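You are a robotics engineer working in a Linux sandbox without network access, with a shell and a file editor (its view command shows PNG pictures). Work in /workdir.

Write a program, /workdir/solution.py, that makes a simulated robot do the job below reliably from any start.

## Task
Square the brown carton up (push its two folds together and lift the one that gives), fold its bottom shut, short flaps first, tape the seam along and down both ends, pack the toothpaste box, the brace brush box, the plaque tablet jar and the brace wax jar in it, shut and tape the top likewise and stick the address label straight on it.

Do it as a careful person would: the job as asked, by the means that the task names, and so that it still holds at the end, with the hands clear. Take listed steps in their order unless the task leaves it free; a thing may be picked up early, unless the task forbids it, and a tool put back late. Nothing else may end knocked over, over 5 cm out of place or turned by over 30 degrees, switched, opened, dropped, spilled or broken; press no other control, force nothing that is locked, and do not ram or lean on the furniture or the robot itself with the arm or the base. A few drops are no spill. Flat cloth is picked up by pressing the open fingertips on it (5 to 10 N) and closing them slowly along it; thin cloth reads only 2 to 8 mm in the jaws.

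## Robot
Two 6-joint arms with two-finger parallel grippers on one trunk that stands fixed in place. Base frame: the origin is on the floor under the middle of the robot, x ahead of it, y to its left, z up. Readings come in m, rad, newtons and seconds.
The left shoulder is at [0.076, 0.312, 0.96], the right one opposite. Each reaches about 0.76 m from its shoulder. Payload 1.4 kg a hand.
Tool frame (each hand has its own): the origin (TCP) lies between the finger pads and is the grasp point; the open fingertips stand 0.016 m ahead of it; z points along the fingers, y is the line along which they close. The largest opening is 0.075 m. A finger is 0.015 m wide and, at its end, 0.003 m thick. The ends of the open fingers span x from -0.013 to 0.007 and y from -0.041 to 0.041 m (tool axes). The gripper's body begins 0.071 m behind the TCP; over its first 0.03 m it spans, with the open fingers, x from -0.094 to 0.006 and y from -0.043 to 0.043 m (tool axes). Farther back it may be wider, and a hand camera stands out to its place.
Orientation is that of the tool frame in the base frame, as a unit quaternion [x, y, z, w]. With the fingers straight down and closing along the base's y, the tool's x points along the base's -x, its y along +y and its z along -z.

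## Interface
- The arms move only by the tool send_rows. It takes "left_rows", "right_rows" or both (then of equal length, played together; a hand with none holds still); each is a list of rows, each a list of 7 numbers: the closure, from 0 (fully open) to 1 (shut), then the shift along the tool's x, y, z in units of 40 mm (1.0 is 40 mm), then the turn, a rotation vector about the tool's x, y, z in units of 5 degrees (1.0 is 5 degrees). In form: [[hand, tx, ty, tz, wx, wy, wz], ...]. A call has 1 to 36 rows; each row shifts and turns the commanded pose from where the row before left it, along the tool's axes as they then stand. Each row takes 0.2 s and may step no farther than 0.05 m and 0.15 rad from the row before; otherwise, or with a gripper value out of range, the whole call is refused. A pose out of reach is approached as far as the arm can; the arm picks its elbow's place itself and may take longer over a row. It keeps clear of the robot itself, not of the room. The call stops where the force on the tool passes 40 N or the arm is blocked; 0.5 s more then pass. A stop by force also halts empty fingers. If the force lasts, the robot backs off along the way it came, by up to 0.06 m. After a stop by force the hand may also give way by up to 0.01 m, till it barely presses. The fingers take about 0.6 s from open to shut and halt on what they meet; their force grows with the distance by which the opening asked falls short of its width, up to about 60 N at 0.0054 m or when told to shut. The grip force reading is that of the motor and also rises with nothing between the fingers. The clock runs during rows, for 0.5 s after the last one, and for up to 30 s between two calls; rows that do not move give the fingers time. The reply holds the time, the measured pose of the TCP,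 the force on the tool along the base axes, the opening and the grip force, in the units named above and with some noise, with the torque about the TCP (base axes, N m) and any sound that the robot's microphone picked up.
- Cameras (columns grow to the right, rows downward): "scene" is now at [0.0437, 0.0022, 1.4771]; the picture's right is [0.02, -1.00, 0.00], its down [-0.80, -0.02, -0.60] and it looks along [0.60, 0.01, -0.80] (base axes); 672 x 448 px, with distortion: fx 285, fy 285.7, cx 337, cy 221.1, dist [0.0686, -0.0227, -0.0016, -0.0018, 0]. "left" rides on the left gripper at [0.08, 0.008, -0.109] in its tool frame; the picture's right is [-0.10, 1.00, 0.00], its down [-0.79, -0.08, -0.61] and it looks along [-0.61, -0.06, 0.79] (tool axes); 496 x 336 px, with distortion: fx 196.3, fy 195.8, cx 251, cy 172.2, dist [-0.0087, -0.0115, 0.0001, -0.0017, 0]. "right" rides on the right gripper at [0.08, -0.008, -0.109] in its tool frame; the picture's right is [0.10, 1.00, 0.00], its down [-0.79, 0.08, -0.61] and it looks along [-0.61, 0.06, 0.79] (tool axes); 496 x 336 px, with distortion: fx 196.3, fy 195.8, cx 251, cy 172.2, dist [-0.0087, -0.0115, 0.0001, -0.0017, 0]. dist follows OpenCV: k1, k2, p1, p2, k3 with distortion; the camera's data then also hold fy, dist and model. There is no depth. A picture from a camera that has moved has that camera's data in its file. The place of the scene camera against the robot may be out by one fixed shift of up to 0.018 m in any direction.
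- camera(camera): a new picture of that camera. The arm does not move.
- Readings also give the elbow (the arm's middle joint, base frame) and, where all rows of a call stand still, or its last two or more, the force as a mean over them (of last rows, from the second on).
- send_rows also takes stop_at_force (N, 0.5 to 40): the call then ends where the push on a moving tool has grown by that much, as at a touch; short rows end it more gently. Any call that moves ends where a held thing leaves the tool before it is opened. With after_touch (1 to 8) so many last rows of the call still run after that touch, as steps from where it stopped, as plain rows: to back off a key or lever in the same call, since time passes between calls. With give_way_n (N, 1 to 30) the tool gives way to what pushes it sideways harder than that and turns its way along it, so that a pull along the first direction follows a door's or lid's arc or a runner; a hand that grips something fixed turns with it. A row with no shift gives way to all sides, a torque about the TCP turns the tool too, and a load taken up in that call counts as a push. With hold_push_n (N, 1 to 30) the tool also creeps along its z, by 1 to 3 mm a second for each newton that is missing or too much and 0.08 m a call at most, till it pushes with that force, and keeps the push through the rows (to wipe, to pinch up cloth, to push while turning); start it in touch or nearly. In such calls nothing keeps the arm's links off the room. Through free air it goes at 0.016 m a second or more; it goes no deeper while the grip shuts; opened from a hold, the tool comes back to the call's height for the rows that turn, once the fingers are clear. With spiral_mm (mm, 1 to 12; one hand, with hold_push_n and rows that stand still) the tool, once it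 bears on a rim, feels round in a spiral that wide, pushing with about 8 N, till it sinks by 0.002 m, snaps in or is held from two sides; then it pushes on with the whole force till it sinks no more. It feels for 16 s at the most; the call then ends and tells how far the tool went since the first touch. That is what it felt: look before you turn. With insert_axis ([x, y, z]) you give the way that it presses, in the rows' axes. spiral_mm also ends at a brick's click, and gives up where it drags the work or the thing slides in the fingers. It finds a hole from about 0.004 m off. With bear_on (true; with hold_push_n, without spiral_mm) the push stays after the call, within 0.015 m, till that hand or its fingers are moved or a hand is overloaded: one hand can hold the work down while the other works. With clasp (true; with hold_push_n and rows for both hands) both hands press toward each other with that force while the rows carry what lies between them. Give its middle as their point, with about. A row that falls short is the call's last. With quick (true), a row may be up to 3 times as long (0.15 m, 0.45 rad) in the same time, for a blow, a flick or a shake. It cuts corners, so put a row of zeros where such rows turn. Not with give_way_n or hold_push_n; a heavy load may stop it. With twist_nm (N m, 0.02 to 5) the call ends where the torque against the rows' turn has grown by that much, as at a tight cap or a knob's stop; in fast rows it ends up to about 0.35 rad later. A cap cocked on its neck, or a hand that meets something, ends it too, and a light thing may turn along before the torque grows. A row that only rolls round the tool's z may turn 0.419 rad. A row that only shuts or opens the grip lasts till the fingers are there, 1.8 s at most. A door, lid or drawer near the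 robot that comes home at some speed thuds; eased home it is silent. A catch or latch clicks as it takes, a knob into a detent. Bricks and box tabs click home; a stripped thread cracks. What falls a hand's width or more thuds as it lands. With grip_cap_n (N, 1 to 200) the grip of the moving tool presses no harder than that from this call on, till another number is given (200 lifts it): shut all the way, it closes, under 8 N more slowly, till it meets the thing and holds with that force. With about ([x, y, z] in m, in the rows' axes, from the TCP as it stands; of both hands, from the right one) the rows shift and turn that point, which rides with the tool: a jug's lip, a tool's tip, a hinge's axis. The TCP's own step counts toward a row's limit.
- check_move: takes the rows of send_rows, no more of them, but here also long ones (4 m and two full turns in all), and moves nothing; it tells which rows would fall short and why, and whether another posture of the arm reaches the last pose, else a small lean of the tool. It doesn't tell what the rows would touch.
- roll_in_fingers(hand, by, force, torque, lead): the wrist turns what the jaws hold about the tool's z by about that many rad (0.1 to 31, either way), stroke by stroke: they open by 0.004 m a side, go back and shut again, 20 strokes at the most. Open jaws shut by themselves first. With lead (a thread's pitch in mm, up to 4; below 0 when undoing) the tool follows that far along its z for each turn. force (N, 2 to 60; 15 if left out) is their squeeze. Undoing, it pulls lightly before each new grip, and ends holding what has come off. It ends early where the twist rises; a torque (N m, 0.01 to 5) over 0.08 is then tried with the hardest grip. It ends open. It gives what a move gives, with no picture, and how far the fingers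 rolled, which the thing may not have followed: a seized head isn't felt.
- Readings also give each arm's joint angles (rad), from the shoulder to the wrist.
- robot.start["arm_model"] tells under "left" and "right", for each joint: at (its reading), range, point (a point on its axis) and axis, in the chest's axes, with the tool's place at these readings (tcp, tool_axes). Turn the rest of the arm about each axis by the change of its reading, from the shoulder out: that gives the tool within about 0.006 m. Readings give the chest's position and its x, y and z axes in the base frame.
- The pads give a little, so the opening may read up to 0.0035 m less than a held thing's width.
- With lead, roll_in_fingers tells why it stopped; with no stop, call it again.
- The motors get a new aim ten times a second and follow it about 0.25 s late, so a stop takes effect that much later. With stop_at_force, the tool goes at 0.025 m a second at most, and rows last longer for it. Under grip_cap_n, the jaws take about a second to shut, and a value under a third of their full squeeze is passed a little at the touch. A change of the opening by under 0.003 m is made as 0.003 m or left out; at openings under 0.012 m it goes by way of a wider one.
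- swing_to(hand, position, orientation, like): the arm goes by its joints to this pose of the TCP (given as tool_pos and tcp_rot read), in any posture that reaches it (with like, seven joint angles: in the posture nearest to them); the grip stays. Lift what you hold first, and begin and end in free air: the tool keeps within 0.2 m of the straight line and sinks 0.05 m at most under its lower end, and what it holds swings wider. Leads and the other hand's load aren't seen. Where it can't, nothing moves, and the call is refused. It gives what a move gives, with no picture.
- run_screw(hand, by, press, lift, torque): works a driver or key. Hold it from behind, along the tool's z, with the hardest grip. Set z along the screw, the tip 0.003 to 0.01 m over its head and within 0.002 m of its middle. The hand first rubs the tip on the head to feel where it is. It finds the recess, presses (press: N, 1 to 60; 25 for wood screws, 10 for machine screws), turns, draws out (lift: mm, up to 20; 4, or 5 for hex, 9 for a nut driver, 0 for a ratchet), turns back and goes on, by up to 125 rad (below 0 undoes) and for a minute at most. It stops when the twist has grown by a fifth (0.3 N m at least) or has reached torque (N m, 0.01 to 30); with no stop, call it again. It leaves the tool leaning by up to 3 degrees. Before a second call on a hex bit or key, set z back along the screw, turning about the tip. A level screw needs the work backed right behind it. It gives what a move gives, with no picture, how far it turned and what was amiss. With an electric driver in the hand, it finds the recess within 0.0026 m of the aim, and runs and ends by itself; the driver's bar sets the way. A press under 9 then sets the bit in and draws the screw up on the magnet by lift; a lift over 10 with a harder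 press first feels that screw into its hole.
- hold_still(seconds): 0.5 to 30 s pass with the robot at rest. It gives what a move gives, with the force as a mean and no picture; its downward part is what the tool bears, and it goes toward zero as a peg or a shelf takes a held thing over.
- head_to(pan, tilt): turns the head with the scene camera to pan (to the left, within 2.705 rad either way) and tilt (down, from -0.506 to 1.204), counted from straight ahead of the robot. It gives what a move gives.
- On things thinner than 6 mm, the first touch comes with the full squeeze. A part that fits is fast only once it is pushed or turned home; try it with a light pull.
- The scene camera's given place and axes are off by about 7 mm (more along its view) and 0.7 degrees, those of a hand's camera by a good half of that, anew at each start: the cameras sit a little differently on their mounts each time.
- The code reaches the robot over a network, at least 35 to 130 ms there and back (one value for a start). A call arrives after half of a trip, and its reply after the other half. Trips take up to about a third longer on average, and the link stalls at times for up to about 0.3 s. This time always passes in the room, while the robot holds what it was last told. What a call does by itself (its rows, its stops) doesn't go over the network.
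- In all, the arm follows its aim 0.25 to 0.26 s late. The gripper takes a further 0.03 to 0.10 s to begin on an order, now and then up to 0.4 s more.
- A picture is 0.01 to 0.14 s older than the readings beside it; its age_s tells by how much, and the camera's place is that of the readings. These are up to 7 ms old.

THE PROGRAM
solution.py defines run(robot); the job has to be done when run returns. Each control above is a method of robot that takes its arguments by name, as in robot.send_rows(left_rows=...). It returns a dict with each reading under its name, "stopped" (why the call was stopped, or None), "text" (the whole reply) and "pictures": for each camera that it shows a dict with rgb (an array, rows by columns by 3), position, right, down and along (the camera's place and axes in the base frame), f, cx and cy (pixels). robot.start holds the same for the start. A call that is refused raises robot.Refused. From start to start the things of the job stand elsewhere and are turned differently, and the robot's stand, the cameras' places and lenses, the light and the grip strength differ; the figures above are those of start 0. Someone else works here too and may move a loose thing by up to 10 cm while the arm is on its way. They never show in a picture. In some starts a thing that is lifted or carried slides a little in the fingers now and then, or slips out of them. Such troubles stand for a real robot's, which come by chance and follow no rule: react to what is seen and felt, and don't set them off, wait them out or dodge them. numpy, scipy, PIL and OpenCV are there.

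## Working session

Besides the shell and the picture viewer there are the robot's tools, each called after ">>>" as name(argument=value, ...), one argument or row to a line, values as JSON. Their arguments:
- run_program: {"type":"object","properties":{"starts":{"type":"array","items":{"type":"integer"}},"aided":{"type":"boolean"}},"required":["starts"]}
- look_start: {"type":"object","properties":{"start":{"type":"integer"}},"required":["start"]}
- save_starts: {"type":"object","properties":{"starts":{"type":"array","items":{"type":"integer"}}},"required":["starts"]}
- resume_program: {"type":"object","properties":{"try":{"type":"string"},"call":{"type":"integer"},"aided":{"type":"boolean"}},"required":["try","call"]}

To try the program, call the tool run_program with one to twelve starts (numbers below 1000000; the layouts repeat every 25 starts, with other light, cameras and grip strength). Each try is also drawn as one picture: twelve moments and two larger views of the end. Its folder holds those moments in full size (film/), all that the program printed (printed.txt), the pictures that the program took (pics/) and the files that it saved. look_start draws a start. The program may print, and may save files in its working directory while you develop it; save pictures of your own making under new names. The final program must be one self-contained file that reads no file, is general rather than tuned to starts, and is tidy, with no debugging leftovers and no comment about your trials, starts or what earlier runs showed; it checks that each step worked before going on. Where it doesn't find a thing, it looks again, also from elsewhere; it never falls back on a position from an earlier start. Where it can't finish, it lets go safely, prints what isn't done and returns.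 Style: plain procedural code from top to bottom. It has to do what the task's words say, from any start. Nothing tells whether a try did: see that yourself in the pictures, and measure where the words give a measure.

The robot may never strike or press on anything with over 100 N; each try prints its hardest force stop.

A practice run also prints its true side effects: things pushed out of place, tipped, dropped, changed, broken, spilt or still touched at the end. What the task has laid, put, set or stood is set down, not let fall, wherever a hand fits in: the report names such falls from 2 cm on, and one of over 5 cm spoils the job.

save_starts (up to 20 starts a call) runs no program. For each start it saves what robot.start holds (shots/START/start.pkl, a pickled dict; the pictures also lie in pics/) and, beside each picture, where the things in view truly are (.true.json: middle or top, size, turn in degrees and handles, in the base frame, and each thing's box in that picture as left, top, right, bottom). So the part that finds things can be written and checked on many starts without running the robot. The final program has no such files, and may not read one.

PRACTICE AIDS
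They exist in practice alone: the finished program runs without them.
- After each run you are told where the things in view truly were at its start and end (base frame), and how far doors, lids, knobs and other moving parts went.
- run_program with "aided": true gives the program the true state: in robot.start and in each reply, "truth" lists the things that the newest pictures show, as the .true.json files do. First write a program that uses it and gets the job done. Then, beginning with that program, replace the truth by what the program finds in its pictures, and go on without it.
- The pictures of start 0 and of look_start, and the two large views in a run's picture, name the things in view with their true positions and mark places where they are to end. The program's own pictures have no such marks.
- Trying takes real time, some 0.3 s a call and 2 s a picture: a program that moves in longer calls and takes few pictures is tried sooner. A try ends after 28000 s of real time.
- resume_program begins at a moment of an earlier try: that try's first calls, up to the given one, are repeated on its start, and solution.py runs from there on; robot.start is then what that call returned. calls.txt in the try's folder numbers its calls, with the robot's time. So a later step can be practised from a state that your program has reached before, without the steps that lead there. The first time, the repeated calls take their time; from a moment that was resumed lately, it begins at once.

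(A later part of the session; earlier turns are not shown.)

View /workdir/tmp/m.png

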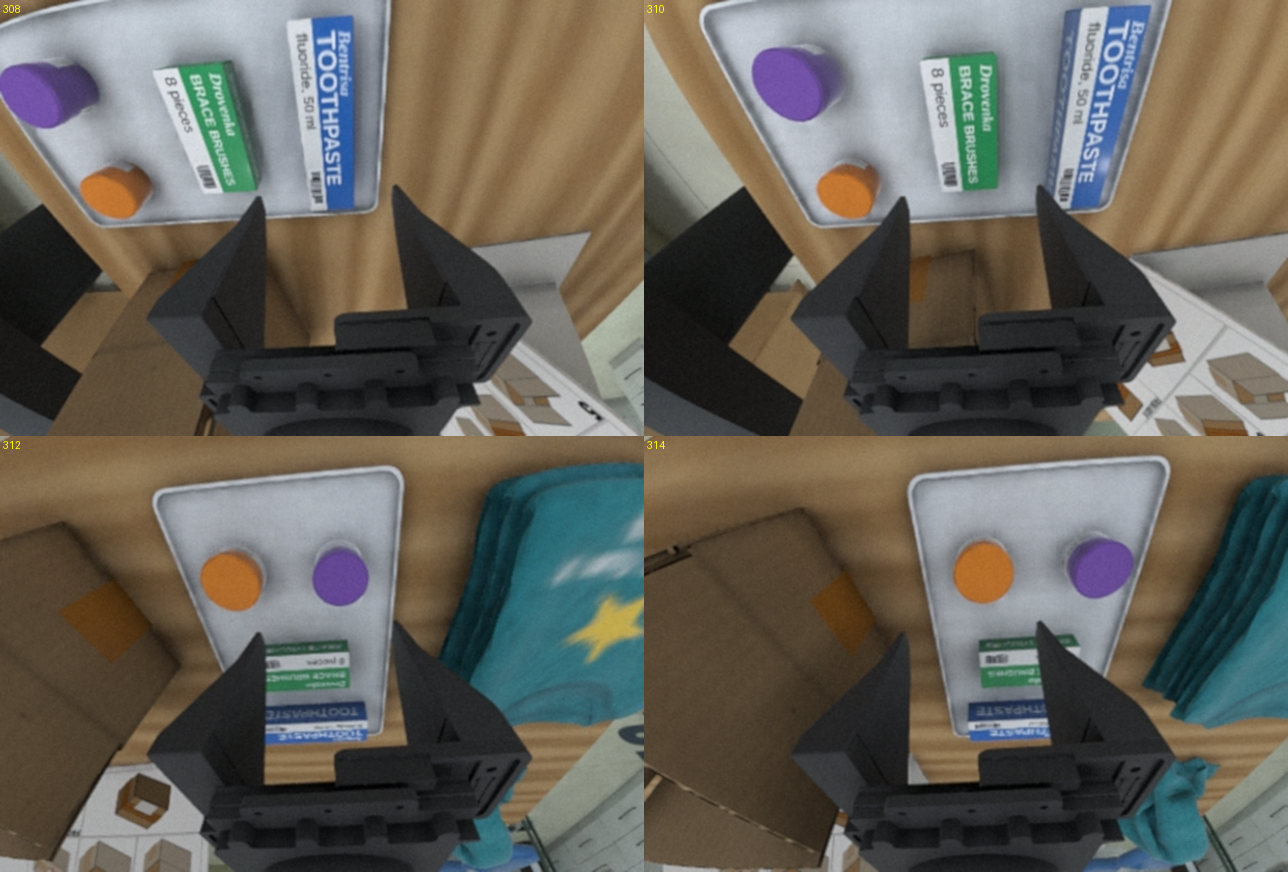

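```bash
cd /workdir && wc -l dev/*.py tools/*.py && cat dev/core.py
```

```text
    31 dev/aik.py
    16 dev/balls.py
    15 dev/cloud.py
    34 dev/coll.py
   513 dev/core.py
    72 dev/dbg.py
     8 dev/e1.py
    17 dev/e2.py
    26 dev/geom.py
   668 dev/job.py
    34 dev/kin.py
   274 dev/lib0.py
    27 dev/o.py
    28 dev/off.py
    19 dev/ov.py
    16 dev/sph.py
     7 dev/starts.py
   205 dev/steps.py
    28 dev/vis0.py
   108 dev/vis1.py
     6 tools/hp.py
    21 tools/last.py
    15 tools/mk.py
    11 tools/mk2.py
    15 tools/montage.py
    18 tools/ortho.py
  2232 total
"""Square up a flat carton, tape its bottom, pack it, tape its top and label it.

Poses are (position, rotation matrix) in a calibrated frame in which the table top is level.
The carton's own axes are v (across the seam), u (along the seam) and w (toward the flaps being worked).
"""
from contextlib import suppress
from types import SimpleNamespace

import cv2
import numpy as np
from scipy.linalg import block_diag
from scipy.ndimage import gaussian_filter1d, maximum_filter1d, uniform_filter1d
from scipy.spatial.transform import Rotation

S = SimpleNamespace()
SIDES = ("left", "right")
TABLE = 0.74
JAWS = 0.075
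TIP = 0.016


class Trouble(Exception):
    """A step did not work out."""


class Lost(Trouble):
    """Something that was between the fingers has left them."""


def require(condition, what):
    if not condition:
        raise Trouble(what)


# ---------------------------------------------------------------- geometry

def V(*values):
    return np.array(values, float)


X, Y, Z = np.eye(3)
DOWN = np.diag([-1.0, 1.0, -1.0])


def size(v):
    return float(np.linalg.norm(v))


def unit(v):
    return np.asarray(v, float) / size(v)


def sin(degrees):
    return np.sin(np.radians(degrees))


def cos(degrees):
    return np.cos(np.radians(degrees))


def heading(v):
    return float(np.degrees(np.arctan2(v[1], v[0])))


def wrap(degrees, period=360):
    return (degrees + period / 2) % period - period / 2


def rot(axis, degrees):
    K = np.array([[0, -axis[2], axis[1]], [axis[2], 0, -axis[0]], [-axis[1], axis[0], 0]])
    return np.eye(3) + sin(degrees) * K + (1 - cos(degrees)) * K @ K


def rz(degrees):
    return rot(Z, degrees)


def turned(vector):
    return Rotation.from_rotvec(vector, degrees=True).as_matrix()


def turn_of(R):
    return Rotation.from_matrix(R).as_rotvec(degrees=True)


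def lean(azimuth, tilt, roll=0):
    """Fingers down, then tilted to point toward the azimuth, then rolled about themselves."""
    return rz(azimuth) @ rot(Y, -tilt) @ DOWN @ rz(roll)


def on_table(p, height=0.0):
    return V(p[0], p[1], TABLE + height)


def between(a, b, share, pivot):
    """A pose part way from a to b, such that the tool's point pivot goes straight."""
    R = a[1] @ turned(share * turn_of(a[1].T @ b[1]))
    return (1 - share) * (a[0] + a[1] @ pivot) + share * (b[0] + b[1] @ pivot) - R @ pivot, R


# ---------------------------------------------------------------- the arms' kinematics

LIMITS = np.array([[-148, 173], [-88, 118], [24, 175], [-88, 88], [2, 178], [-118, 118]])
STIFFNESS = np.radians([80, 80, 80, 10, 10, 10])
MIRROR = {"left": -1, "right": 1}
UPPER_ARM, FOREARM, ELBOW_KINK = 0.264, 0.2523, 13.76


def joints(side, p, R):
    """Joint angles in degrees that put the TCP at this pose."""
    s = MIRROR[side]
    wrist = p - 0.1663 * R[:, 2] - 0.044 * R[:, 0] - V(0.06, -0.3 * s, 0.96)
    azimuth = heading(wrist)
    ahead, normal = rz(azimuth).T[:2]
    pitch = wrap(heading([R[:, 2] @ ahead, -R[2, 2]]) - 65) + 65
    below = np.cross(normal, ahead * cos(pitch) - Z * sin(pitch))
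    a, b = wrist @ ahead - 0.02 - 0.074 * cos(pitch), wrist[2] + 0.074 * sin(pitch)
    bend = np.degrees(np.arccos(np.clip((a * a + b * b - UPPER_ARM ** 2 - FOREARM ** 2) / (2 * UPPER_ARM * FOREARM), -1, 1)))
    shoulder = heading([b, a]) - heading([UPPER_ARM + FOREARM * cos(bend), FOREARM * sin(bend)])
    elbow = bend + ELBOW_KINK
    return V(s * azimuth, shoulder, elbow, pitch + 90 - shoulder - elbow,
             90 - s * np.degrees(np.arcsin(np.clip(R[:, 2] @ normal, -1, 1))),
             s * heading([R[:, 0] @ below, R[:, 0] @ np.cross(R[:, 2], below)]))


def links(side, q):
    """TCP position, TCP rotation, and a point on and the direction of each joint's axis."""
    s = MIRROR[side]
    A1 = rz(s * q[0])
    A2 = A1 @ rot(Y, q[1])
    A3 = A2 @ rot(Y, q[2] - 90)
    A4 = A3 @ rot(Y, q[3])
    A5 = A4 @ rz(s * (90 - q[4]))
    R = A5 @ rot(X, s * q[5]) @ rot(Y, 90)
    points = np.cumsum([V(0.06, -0.3 * s, 0.96), A1 @ V(0.02, 0, 0), A2 @ V(0, 0, UPPER_ARM),
                        A3 @ V(0.245, 0, 0.06), A4 @ V(0.074, 0, 0), np.zeros(3)], axis=0)
    axes = np.array([s * Z, A1[:, 1], A1[:, 1], A1[:, 1], -s * A4[:, 2], s * A5[:, 0]])
    return points[-1] + R @ V(0.044, 0, 0.1663), R, points, axes


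def bent(side, p, R, change):
    """The pose after the joints have turned by a further small change."""
    q = joints(side, p, R)
    (a, A), (b, B) = links(side, q)[:2], links(side, q + change)[:2]
    return p + b - a, B @ A.T @ R


# The calibration vector: shift and turn of the scene camera, then for each arm its joint offsets,
# the shift of its foot, and shift and turn of its camera. What is known of the thing in view follows.
FIRST = {"left": 6, "right": 21}
DOUBT = np.r_[[0.009] * 3, [0.5] * 3, np.tile(np.r_[[0.25] * 3, [2.2] * 3, [0.006] * 3, [0.0035] * 3, [0.22] * 3], 2)]
N = len(DOUBT)


def true_pose(side, p, R, x=None):
    x = (S.x if x is None else x)[FIRST[side]:]
    p, R = bent(side, p, R, x[:6])
    return p + x[6:9], R


def motor_pose(side, p, R):
    x = S.x[FIRST[side]:]
    return bent(side, p - x[6:9], R, -x[:6])


def room(side, p, R):
    """Degrees left to the nearest joint limit, with nearness to the robot's trunk counted likewise."""
    p, R = motor_pose(side, p, R)
    q = joints(side, p, R)
    camera, forearm = p + R @ V(0.088, 0, -0.118), links(side, q)[2][3]
    trunk = min(max(camera[0] - 0.18, camera[2] - 0.88), max(forearm[0] - 0.21, forearm[2] - 0.92),
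                max(forearm[0] - 0.17, forearm[2] - 0.96))
    return min((q - LIMITS[:, 0]).min(), (LIMITS[:, 1] - q).min(), 500 * trunk)


def loaded(side, p, R, *loads):
    """The aim at which the soft arm stands at (p, R) while it exerts the (force, point) loads."""
    points, axes = links(side, joints(side, p, R))[2:]
    torque = sum(np.cross(axes, point - points) @ force for force, point in loads)
    return bent(side, p, R, torque / STIFFNESS)


def at(side, point, R, force=None, gap=None):
    """A way point with the fingertips at a point, pushing with a force, and the jaws this far apart."""
    p = point - R[:, 2] * TIP
    if force is not None:
        p, R = loaded(side, p, R, (V(*force), point))
    return p, R, gap


# ---------------------------------------------------------------- moving

REST = {side: (V(0.24, -0.46 * s, 1.0), rz(-35 * s) @ DOWN) for side, s in MIRROR.items()}


def read_pose(side):
    return V(*S.reply[side + "_tool_pos"]), Rotation.from_quat(S.reply[side + "_tcp_rot"]).as_matrix()


def pose(side):
    return true_pose(side, *read_pose(side))


def aim(side):
    return true_pose(side, *S.aim[side])


def tips(side):
    p, R = pose(side)
    return p + R[:, 2] * TIP


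def opening(side):
    return S.reply[side + "_gripper_width"]


def play(paths, **options):
    """Send equally long paths of (position, rotation, gap) for one or both hands."""
    for first in range(0, max(map(len, paths.values())), 36):
        rows, ends = {}, {}
        for side, path in paths.items():
            p, R = S.aim[side]
            rows[side + "_rows"] = []
            for q, Q, gap in path[first:first + 36]:
                q, Q = motor_pose(side, q, Q)
                row = [1 - gap / JAWS, *(R.T @ (q - p) / 0.04), *(turn_of(R.T @ Q) / 5)]
                rows[side + "_rows"].append([float(value) for value in row])
                p, R = q, Q
            ends[side] = (p, R), gap
        try:
            S.reply = S.robot.send_rows(**rows, **options)
        except S.robot.Refused as reason:
            raise Trouble(f"a move was refused ({reason})")
        short = S.reply["stopped"] or ("out of reach" in S.reply["text"] and "out of reach")
        for side, (end, gap) in ends.items():
            S.aim[side], S.gap[side] = read_pose(side) if short else end, gap
        S.heard += " ".join(line for line in S.reply["text"].splitlines() if "heard" in line)
        if short:
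            raise (Lost if "left the tool" in short else Trouble)(f"a move was cut short ({short})")


def travel(ways, leg, wait, options):
    """Lead the hands through their way points together; leg says how one way point leads to the next."""
    ways = {side: way if isinstance(way, list) else [way] for side, way in ways.items() if way is not None}
    now = {side: (*aim(side), S.gap[side]) for side in ways}
    paths = {side: [] for side in ways}
    for i in range(max(map(len, ways.values()))):
        legs = {}
        for side, way in ways.items():
            goal = (*way[min(i, len(way) - 1)], None)
            goal = tuple(old if new is None else new for old, new in zip(now[side], goal))
            legs[side], now[side] = leg(side, now[side], goal), goal
        count = max(int(steps) + 1 for steps, _ in legs.values())
        for side, (_, place) in legs.items():
            paths[side] += [(*place(k / count), now[side][2]) for k in range(1, count + 1)]
    play({side: path + path[-1:] * wait for side, path in paths.items()}, **options)


def go(left=None, right=None, step=0.04, turn=7.0, wait=0, **options):
    """Straight lines of each hand's working point, by at most step metres and turn degrees a row."""
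    def leg(side, a, b):
        pivot = S.pivot[side]
        shift = max(size(b[0] + b[1] @ pivot - a[0] - a[1] @ pivot), size(b[0] - a[0]))
        return max(shift / step, size(turn_of(a[1].T @ b[1])) / turn), lambda f: between(a, b, f, pivot)
    travel({"left": left, "right": right}, leg, wait, options)


def swing(left=None, right=None, wait=0, **options):
    """Straight lines in joint space, for long ways through free air."""
    def leg(side, a, b):
        q, r = joints(side, *a[:2]), joints(side, *b[:2])
        way = [links(side, q + f * (r - q))[:2] for f in np.linspace(0, 1, 9)]
        steps = max(max(size(n[0] - m[0]) / 0.043, size(turn_of(m[1].T @ n[1])) / 7.5) for m, n in zip(way, way[1:]))
        return 8 * steps, lambda f: b[:2] if f == 1 else links(side, q + f * (r - q))[:2]
    travel({"left": left, "right": right}, leg, wait, options)


def grip(side, gap, cap=200, wait=3):
    """Move the jaws alone. A thing that brushes both of them on the way does not end this."""
    goal = {side: (*aim(side), gap)}
    for _ in range(3):
        with suppress(Lost):
            return go(**goal, wait=wait, grip_cap_n=cap)


def rest(*sides):
    """Straight up out of the work, then out of the scene camera's view."""
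    ways = {}
    for side in sides or SIDES:
        p, R = aim(side)
        if size(p - REST[side][0]) > 0.02:
            high = [V(p[0], p[1], z) for z in np.arange(p[2], 0.985, 0.02) if room(side, V(p[0], p[1], z), R) > 0]
            ways[side] = [(high[-1] if high else p, R), REST[side]]
    if ways:
        swing(**ways)


# ---------------------------------------------------------------- seeing

def camera_pose(name, picture, x):
    p, R = V(*picture["position"]), np.array([picture["right"], picture["down"], picture["along"]], float).T
    if name == "scene":
        return p + x[:3], turned(x[3:6]) @ R
    offset, mount = S.mount[name]
    R = R @ mount.T
    p, R = true_pose(name, p - R @ offset, R, x)
    x = x[FIRST[name]:]
    return p + R @ (offset + x[9:12]), R @ turned(x[12:15]) @ mount


def develop(name, picture):
    """The undistorted picture with its camera's calibrated pose. Its log colours make shading additive."""
    K = np.array([[picture["f"], 0, picture["cx"]], [0, picture["fy"], picture["cy"]], [0, 0, 1]])
    rgb = cv2.undistort(np.ascontiguousarray(picture["rgb"]), K, np.array(picture["dist"], float))
    p, R = camera_pose(name, picture, S.x)
    return SimpleNamespace(name=name, picture=picture, rgb=rgb, log=np.log(rgb.astype(np.float32) + 8), K=K, p=p, R=R)


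def look(name):
    return develop(name, S.robot.camera(camera=name)["pictures"][name])


def pixels(view, points, camera=None):
    p, R = camera or (view.p, view.R)
    q = (points - p) @ R @ view.K.T
    return q[..., :2] / np.maximum(q[..., 2:], 1e-3)


def on_plane(view, uv, z):
    """Where the rays through these pixels meet the level plane at z."""
    rays = np.insert(np.asarray(uv, float), 2, 1, axis=-1) @ np.linalg.inv(view.K).T @ view.R.T
    return view.p + rays * (z - view.p[2]) / np.minimum(rays[..., 2:], -1e-3)


def hidden(eye, points, quads):
    origin, a, b = quads[:, 0], quads[:, 1] - quads[:, 0], quads[:, 3] - quads[:, 0]
    normal, rays = np.cross(a, b), points - eye
    t = ((origin - eye) * normal).sum(1) / (rays @ normal.T + 1e-12)
    hit = eye + t[..., None] * rays[:, None] - origin
    s, r = (hit * a).sum(2) / (a * a).sum(1), (hit * b).sum(2) / (b * b).sum(1)
    before = (t > 0) & ((1 - t) * np.linalg.norm(rays, axis=1)[:, None] > 0.004)
    return (before & (abs(s - 0.5) < 0.52) & (abs(r - 0.5) < 0.52)).any(1)


def outline(view, shape, z, spacing):
    """Samples on the visible edges: a function giving their pixels for any z, and their normals."""
    def camera(z):
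        return view.p + z[:3], turned(z[3:6]) @ view.R

    def edges(z):
        quads = shape(z[6:])
        return quads.reshape(-1, 3), np.roll(quads, -1, 1).reshape(-1, 3)

    def place(z, ahead=0.0):
        a, b = edges(z)
        return pixels(view, a[i] + (f + ahead) * (b - a)[i], camera(z))

    (a, b), (eye, R) = edges(z), camera(z)
    counts = np.linalg.norm(a - b, axis=1) * view.K[0, 0] / np.linalg.norm((a + b) / 2 - eye, axis=1) / spacing
    counts = np.clip(counts, 1, 40).astype(int)
    i, f = np.repeat(np.arange(len(a)), counts), np.concatenate([(np.arange(k) + 0.5) / k for k in counts])[:, None]
    points, uv = a[i] + f * (b - a)[i], place(z)
    keep = ~hidden(eye, points, shape(z[6:])) & ((points - eye) @ R[:, 2] > 0.03)
    keep &= (uv > 2).all(1) & (uv < V(*view.log.shape[1::-1]) - 3).all(1)
    i, f, uv = i[keep], f[keep], uv[keep]
    keep = ~np.triu(np.linalg.norm(uv[:, None] - uv, axis=2) < 0.6 * spacing, 1).any(0)
    i, f = i[keep], f[keep]
    along = place(z, 0.01) - place(z)
    return place, along[:, ::-1] * [1, -1] / np.linalg.norm(along, axis=1)[:, None]


def edge_strength(view, uv, normal, reach, brown):
    """Edge strength at each half pixel along each sample's normal, and where a gripper hides it."""
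    across, along = np.arange(-reach - 6, reach + 6.1, 0.5), np.arange(-4, 5)
    grid = uv[:, None, None] + across[:, None, None] * normal[:, None, None] + along[:, None] * (normal[:, ::-1] * [1, -1])[:, None, None]
    colour = cv2.remap(view.log, grid.reshape(len(uv), -1, 2).astype(np.float32), None, cv2.INTER_LINEAR, borderValue=(2, 2, 2))
    colour = colour.reshape(len(uv), len(across), len(along), 3).mean(2)
    light, warmth = colour.mean(2), colour[..., 0] - colour[..., 2]
    both = np.stack([light, 2 * warmth], 2)
    steps = 2 * (gaussian_filter1d(both, 2, 1, order=1) - gaussian_filter1d(both, 5, 1, order=1))
    lines = 3.5 * gaussian_filter1d(both, 2.2, 1, order=2)
    e = np.sqrt((steps ** 2 + lines ** 2).sum(2))
    e = e / (e + 1.5 * uniform_filter1d(np.minimum(e, 0.03), 41, 1) + 0.004)
    e = e ** 3 * (e >= maximum_filter1d(e, 7, 1))
    dark = maximum_filter1d((warmth < 0.2) & (light < 4.4), 11, 1) & brown
    if brown:
        e = np.where(dark, 0.012, e * maximum_filter1d((warmth > 0.25) & (warmth < 1.0), 15, 1))
    return e[:, 12:-12], dark[:, 12:-12]


def fit(view, shape, mean, covariance, brown=True):
    """Match a shape's edges to a picture.

    The unknowns z are a shift and a turn of the camera followed by the shape's parameters. Many guesses
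    drawn from their prior climb to the nearest edges together and the best one is refined.
    """
    root, n = np.linalg.cholesky(covariance), len(mean)
    y, random = np.zeros(n), np.random.default_rng(0)
    for spread, blurs in ((1, (10, 7, 5, 3.5, 2.5, 2, 2)), (0.25, (5, 3.5, 2.5, 2, 1.5)), (0.05, (2, 1.5, 1.5))):
        z = mean + root @ y
        place, normal = outline(view, shape, z, 3.5 if view.name == "scene" else 6)
        if len(normal) < 15:
            return SimpleNamespace(z=mean, covariance=covariance, score=0, share=0, count=0)
        uv = place(z)
        J = np.stack([((place(z + 0.05 * column) - uv) * normal).sum(1) / 0.05 for column in root.T], 1)
        JJ = (J[:, :, None] * J[:, None]).reshape(len(J), -1)
        reach = int(min(2.5 * spread * np.median(np.linalg.norm(J, axis=1)) + 6, 60))
        strength, dark = edge_strength(view, uv, normal, reach, brown)
        offsets, rows = np.arange(strength.shape[1]) / 2 - reach, np.arange(len(uv))
        count = int(300 * spread)
        guesses = spread * random.normal(size=(count, n)) * random.uniform(0.2, 1.2, (count, 1))
        for blur in blurs:
            mass, moment = (2.5 * blur * gaussian_filter1d(t, blur, 1, mode="constant") for t in (strength, strength * offsets))
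            for _ in range(3):
                k = np.clip(np.rint(2 * (guesses @ J.T + reach)).astype(int), 0, len(offsets) - 1)
                near = mass[rows, k]
                weight = 1.2 * near / (near + 0.1) / blur ** 2
                information = (weight @ JJ).reshape(-1, n, n) + np.eye(n)
                pull = (weight * moment[rows, k] / (near + 1e-9)) @ J - y
                guesses = np.linalg.solve(information, pull[..., None])[..., 0]
        scores = 0.3 * np.log(1 + near / 0.1).sum(1) - ((guesses + y) ** 2).sum(1) / 2
        best = np.argmax(scores)
        y = y + guesses[best]
    seen = ~dark[rows, k[best]]
    hits = int((near[best] > 0.12)[seen].sum())
    return SimpleNamespace(z=mean + root @ y, covariance=root @ np.linalg.solve(information[best], root.T),
                           score=scores[best], share=hits / max(seen.sum(), 1), count=hits)


def follow(doubt):
    """Begin to estimate a new thing whose parameters are zero within these doubts."""
    S.x = np.r_[S.x[:N], np.zeros(len(doubt))]
    S.P = block_diag(S.P[:N, :N], np.diag(np.square(doubt)))


def sight(view, shape, brown=True):
    """Fit the followed thing in a view. The result's x and P are what the estimate would become (a Kalman step)."""
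    view.p, view.R = camera_pose(view.name, view.picture, S.x)
    H = block_diag(np.zeros((6, N)), np.eye(len(S.x) - N))
    for k in range(N):
        p, R = camera_pose(view.name, view.picture, S.x + 0.1 * DOUBT[k] * (np.arange(len(S.x)) == k))
        H[:6, k] = np.r_[p - view.p, turn_of(R @ view.R.T)] / (0.1 * DOUBT[k])
    noise = np.r_[[0.001] * 3, [0.05] * 3] if view.name == "scene" else np.r_[[0.0015] * 3, [0.25] * 3]
    prior = H @ S.P @ H.T + np.diag(np.r_[noise, np.full(len(S.x) - N, 1e-5)] ** 2)
    mean = np.r_[np.zeros(6), S.x[N:]]
    result = fit(view, shape, mean, prior, brown)
    gain = np.linalg.solve(prior, H @ S.P).T
    result.x, result.P = S.x + gain @ (result.z - mean), S.P - gain @ (prior - result.covariance) @ gain.T
    return result


def believe(result):
    S.x, S.P = result.x, (result.P + result.P.T) / 2


def begin(robot):
    S.robot, S.reply, S.heard, S.taped = robot, robot.start, "", False
    S.x, S.P = np.zeros(N), np.diag(DOUBT ** 2)
    S.aim = {side: read_pose(side) for side in SIDES}
    S.gap = {side: JAWS for side in SIDES}
    S.pivot = {side: TIP * Z for side in SIDES}
    S.mount, S.tint = {}, {}
    for side in SIDES:
        (p, R), picture = S.aim[side], robot.start["pictures"][side]
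        axes = Rotation.from_matrix(np.array([picture["right"], picture["down"], picture["along"]], float).T).as_matrix()
        S.mount[side] = R.T @ (V(*picture["position"]) - p), R.T @ axes


# ---------------------------------------------------------------- the carton's shape

WIDTH, LENGTH, BOARD = 0.14, 0.2, 0.0035
HINGE = (0.0505, 0.0467)
FLAP = (0.0705, 0.072)


def panels(skew, upper, lower):
    """Middle planes of walls and flaps in the carton's axes. upper: angles of the far, left, near and right flap."""
    a, b = WIDTH / 2 * V(sin(skew), cos(skew), 0), LENGTH / 2 * Y
    corners, quads = [a - b, a + b, b - a, -a - b], []
    for i in range(4):
        edge = unit(corners[(i + 1) % 4] - corners[i])
        inward, half = V(-edge[1], edge[0], 0), HINGE[i % 2] * Z
        p, q = corners[i] - inward * BOARD / 2, corners[(i + 1) % 4] - inward * BOARD / 2
        quads.append([p - half, q - half, q + half, p + half])
        p, q = p + 0.002 * edge, q - 0.002 * edge
        for sign, angle in ((1, upper[i]), (-1, lower)):
            flap = FLAP[i % 2] * (sign * Z * cos(angle) + inward * sin(angle))
            quads.append([p + sign * half, q + sign * half, q + sign * half + flap, p + sign * half + flap])
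    return np.array(quads)


def changed(box, t):
    """The carton with its place, yaw, skew and flap angles changed by t."""
    return SimpleNamespace(c=box.c + V(t[0], t[1], 0), yaw=box.yaw + t[2], skew=box.skew + t[3],
                           upper=box.upper + t[4:8], lower=box.lower, lying=box.lying)


def carton_quads(box):
    """box.c is the middle of the face that it rests on."""
    quads = panels(box.skew, box.upper, box.lower)
    if box.lying:
        quads = (quads - quads[6].mean(0)) @ rot(Y, -90).T + Z * BOARD / 2
    else:
        quads = quads + Z * (HINGE[0] + (BOARD / 2 if box.lower else FLAP[0]))
    return quads @ rz(box.yaw).T + box.c


def carton(c, yaw, skew, upper=(0, 0, 0, 0), lower=0, lying=False):
    return SimpleNamespace(c=on_table(c), yaw=yaw, skew=skew, upper=V(*upper), lower=lower, lying=lying)


def shape_of(box):
    return lambda t: carton_quads(changed(box, t))
```

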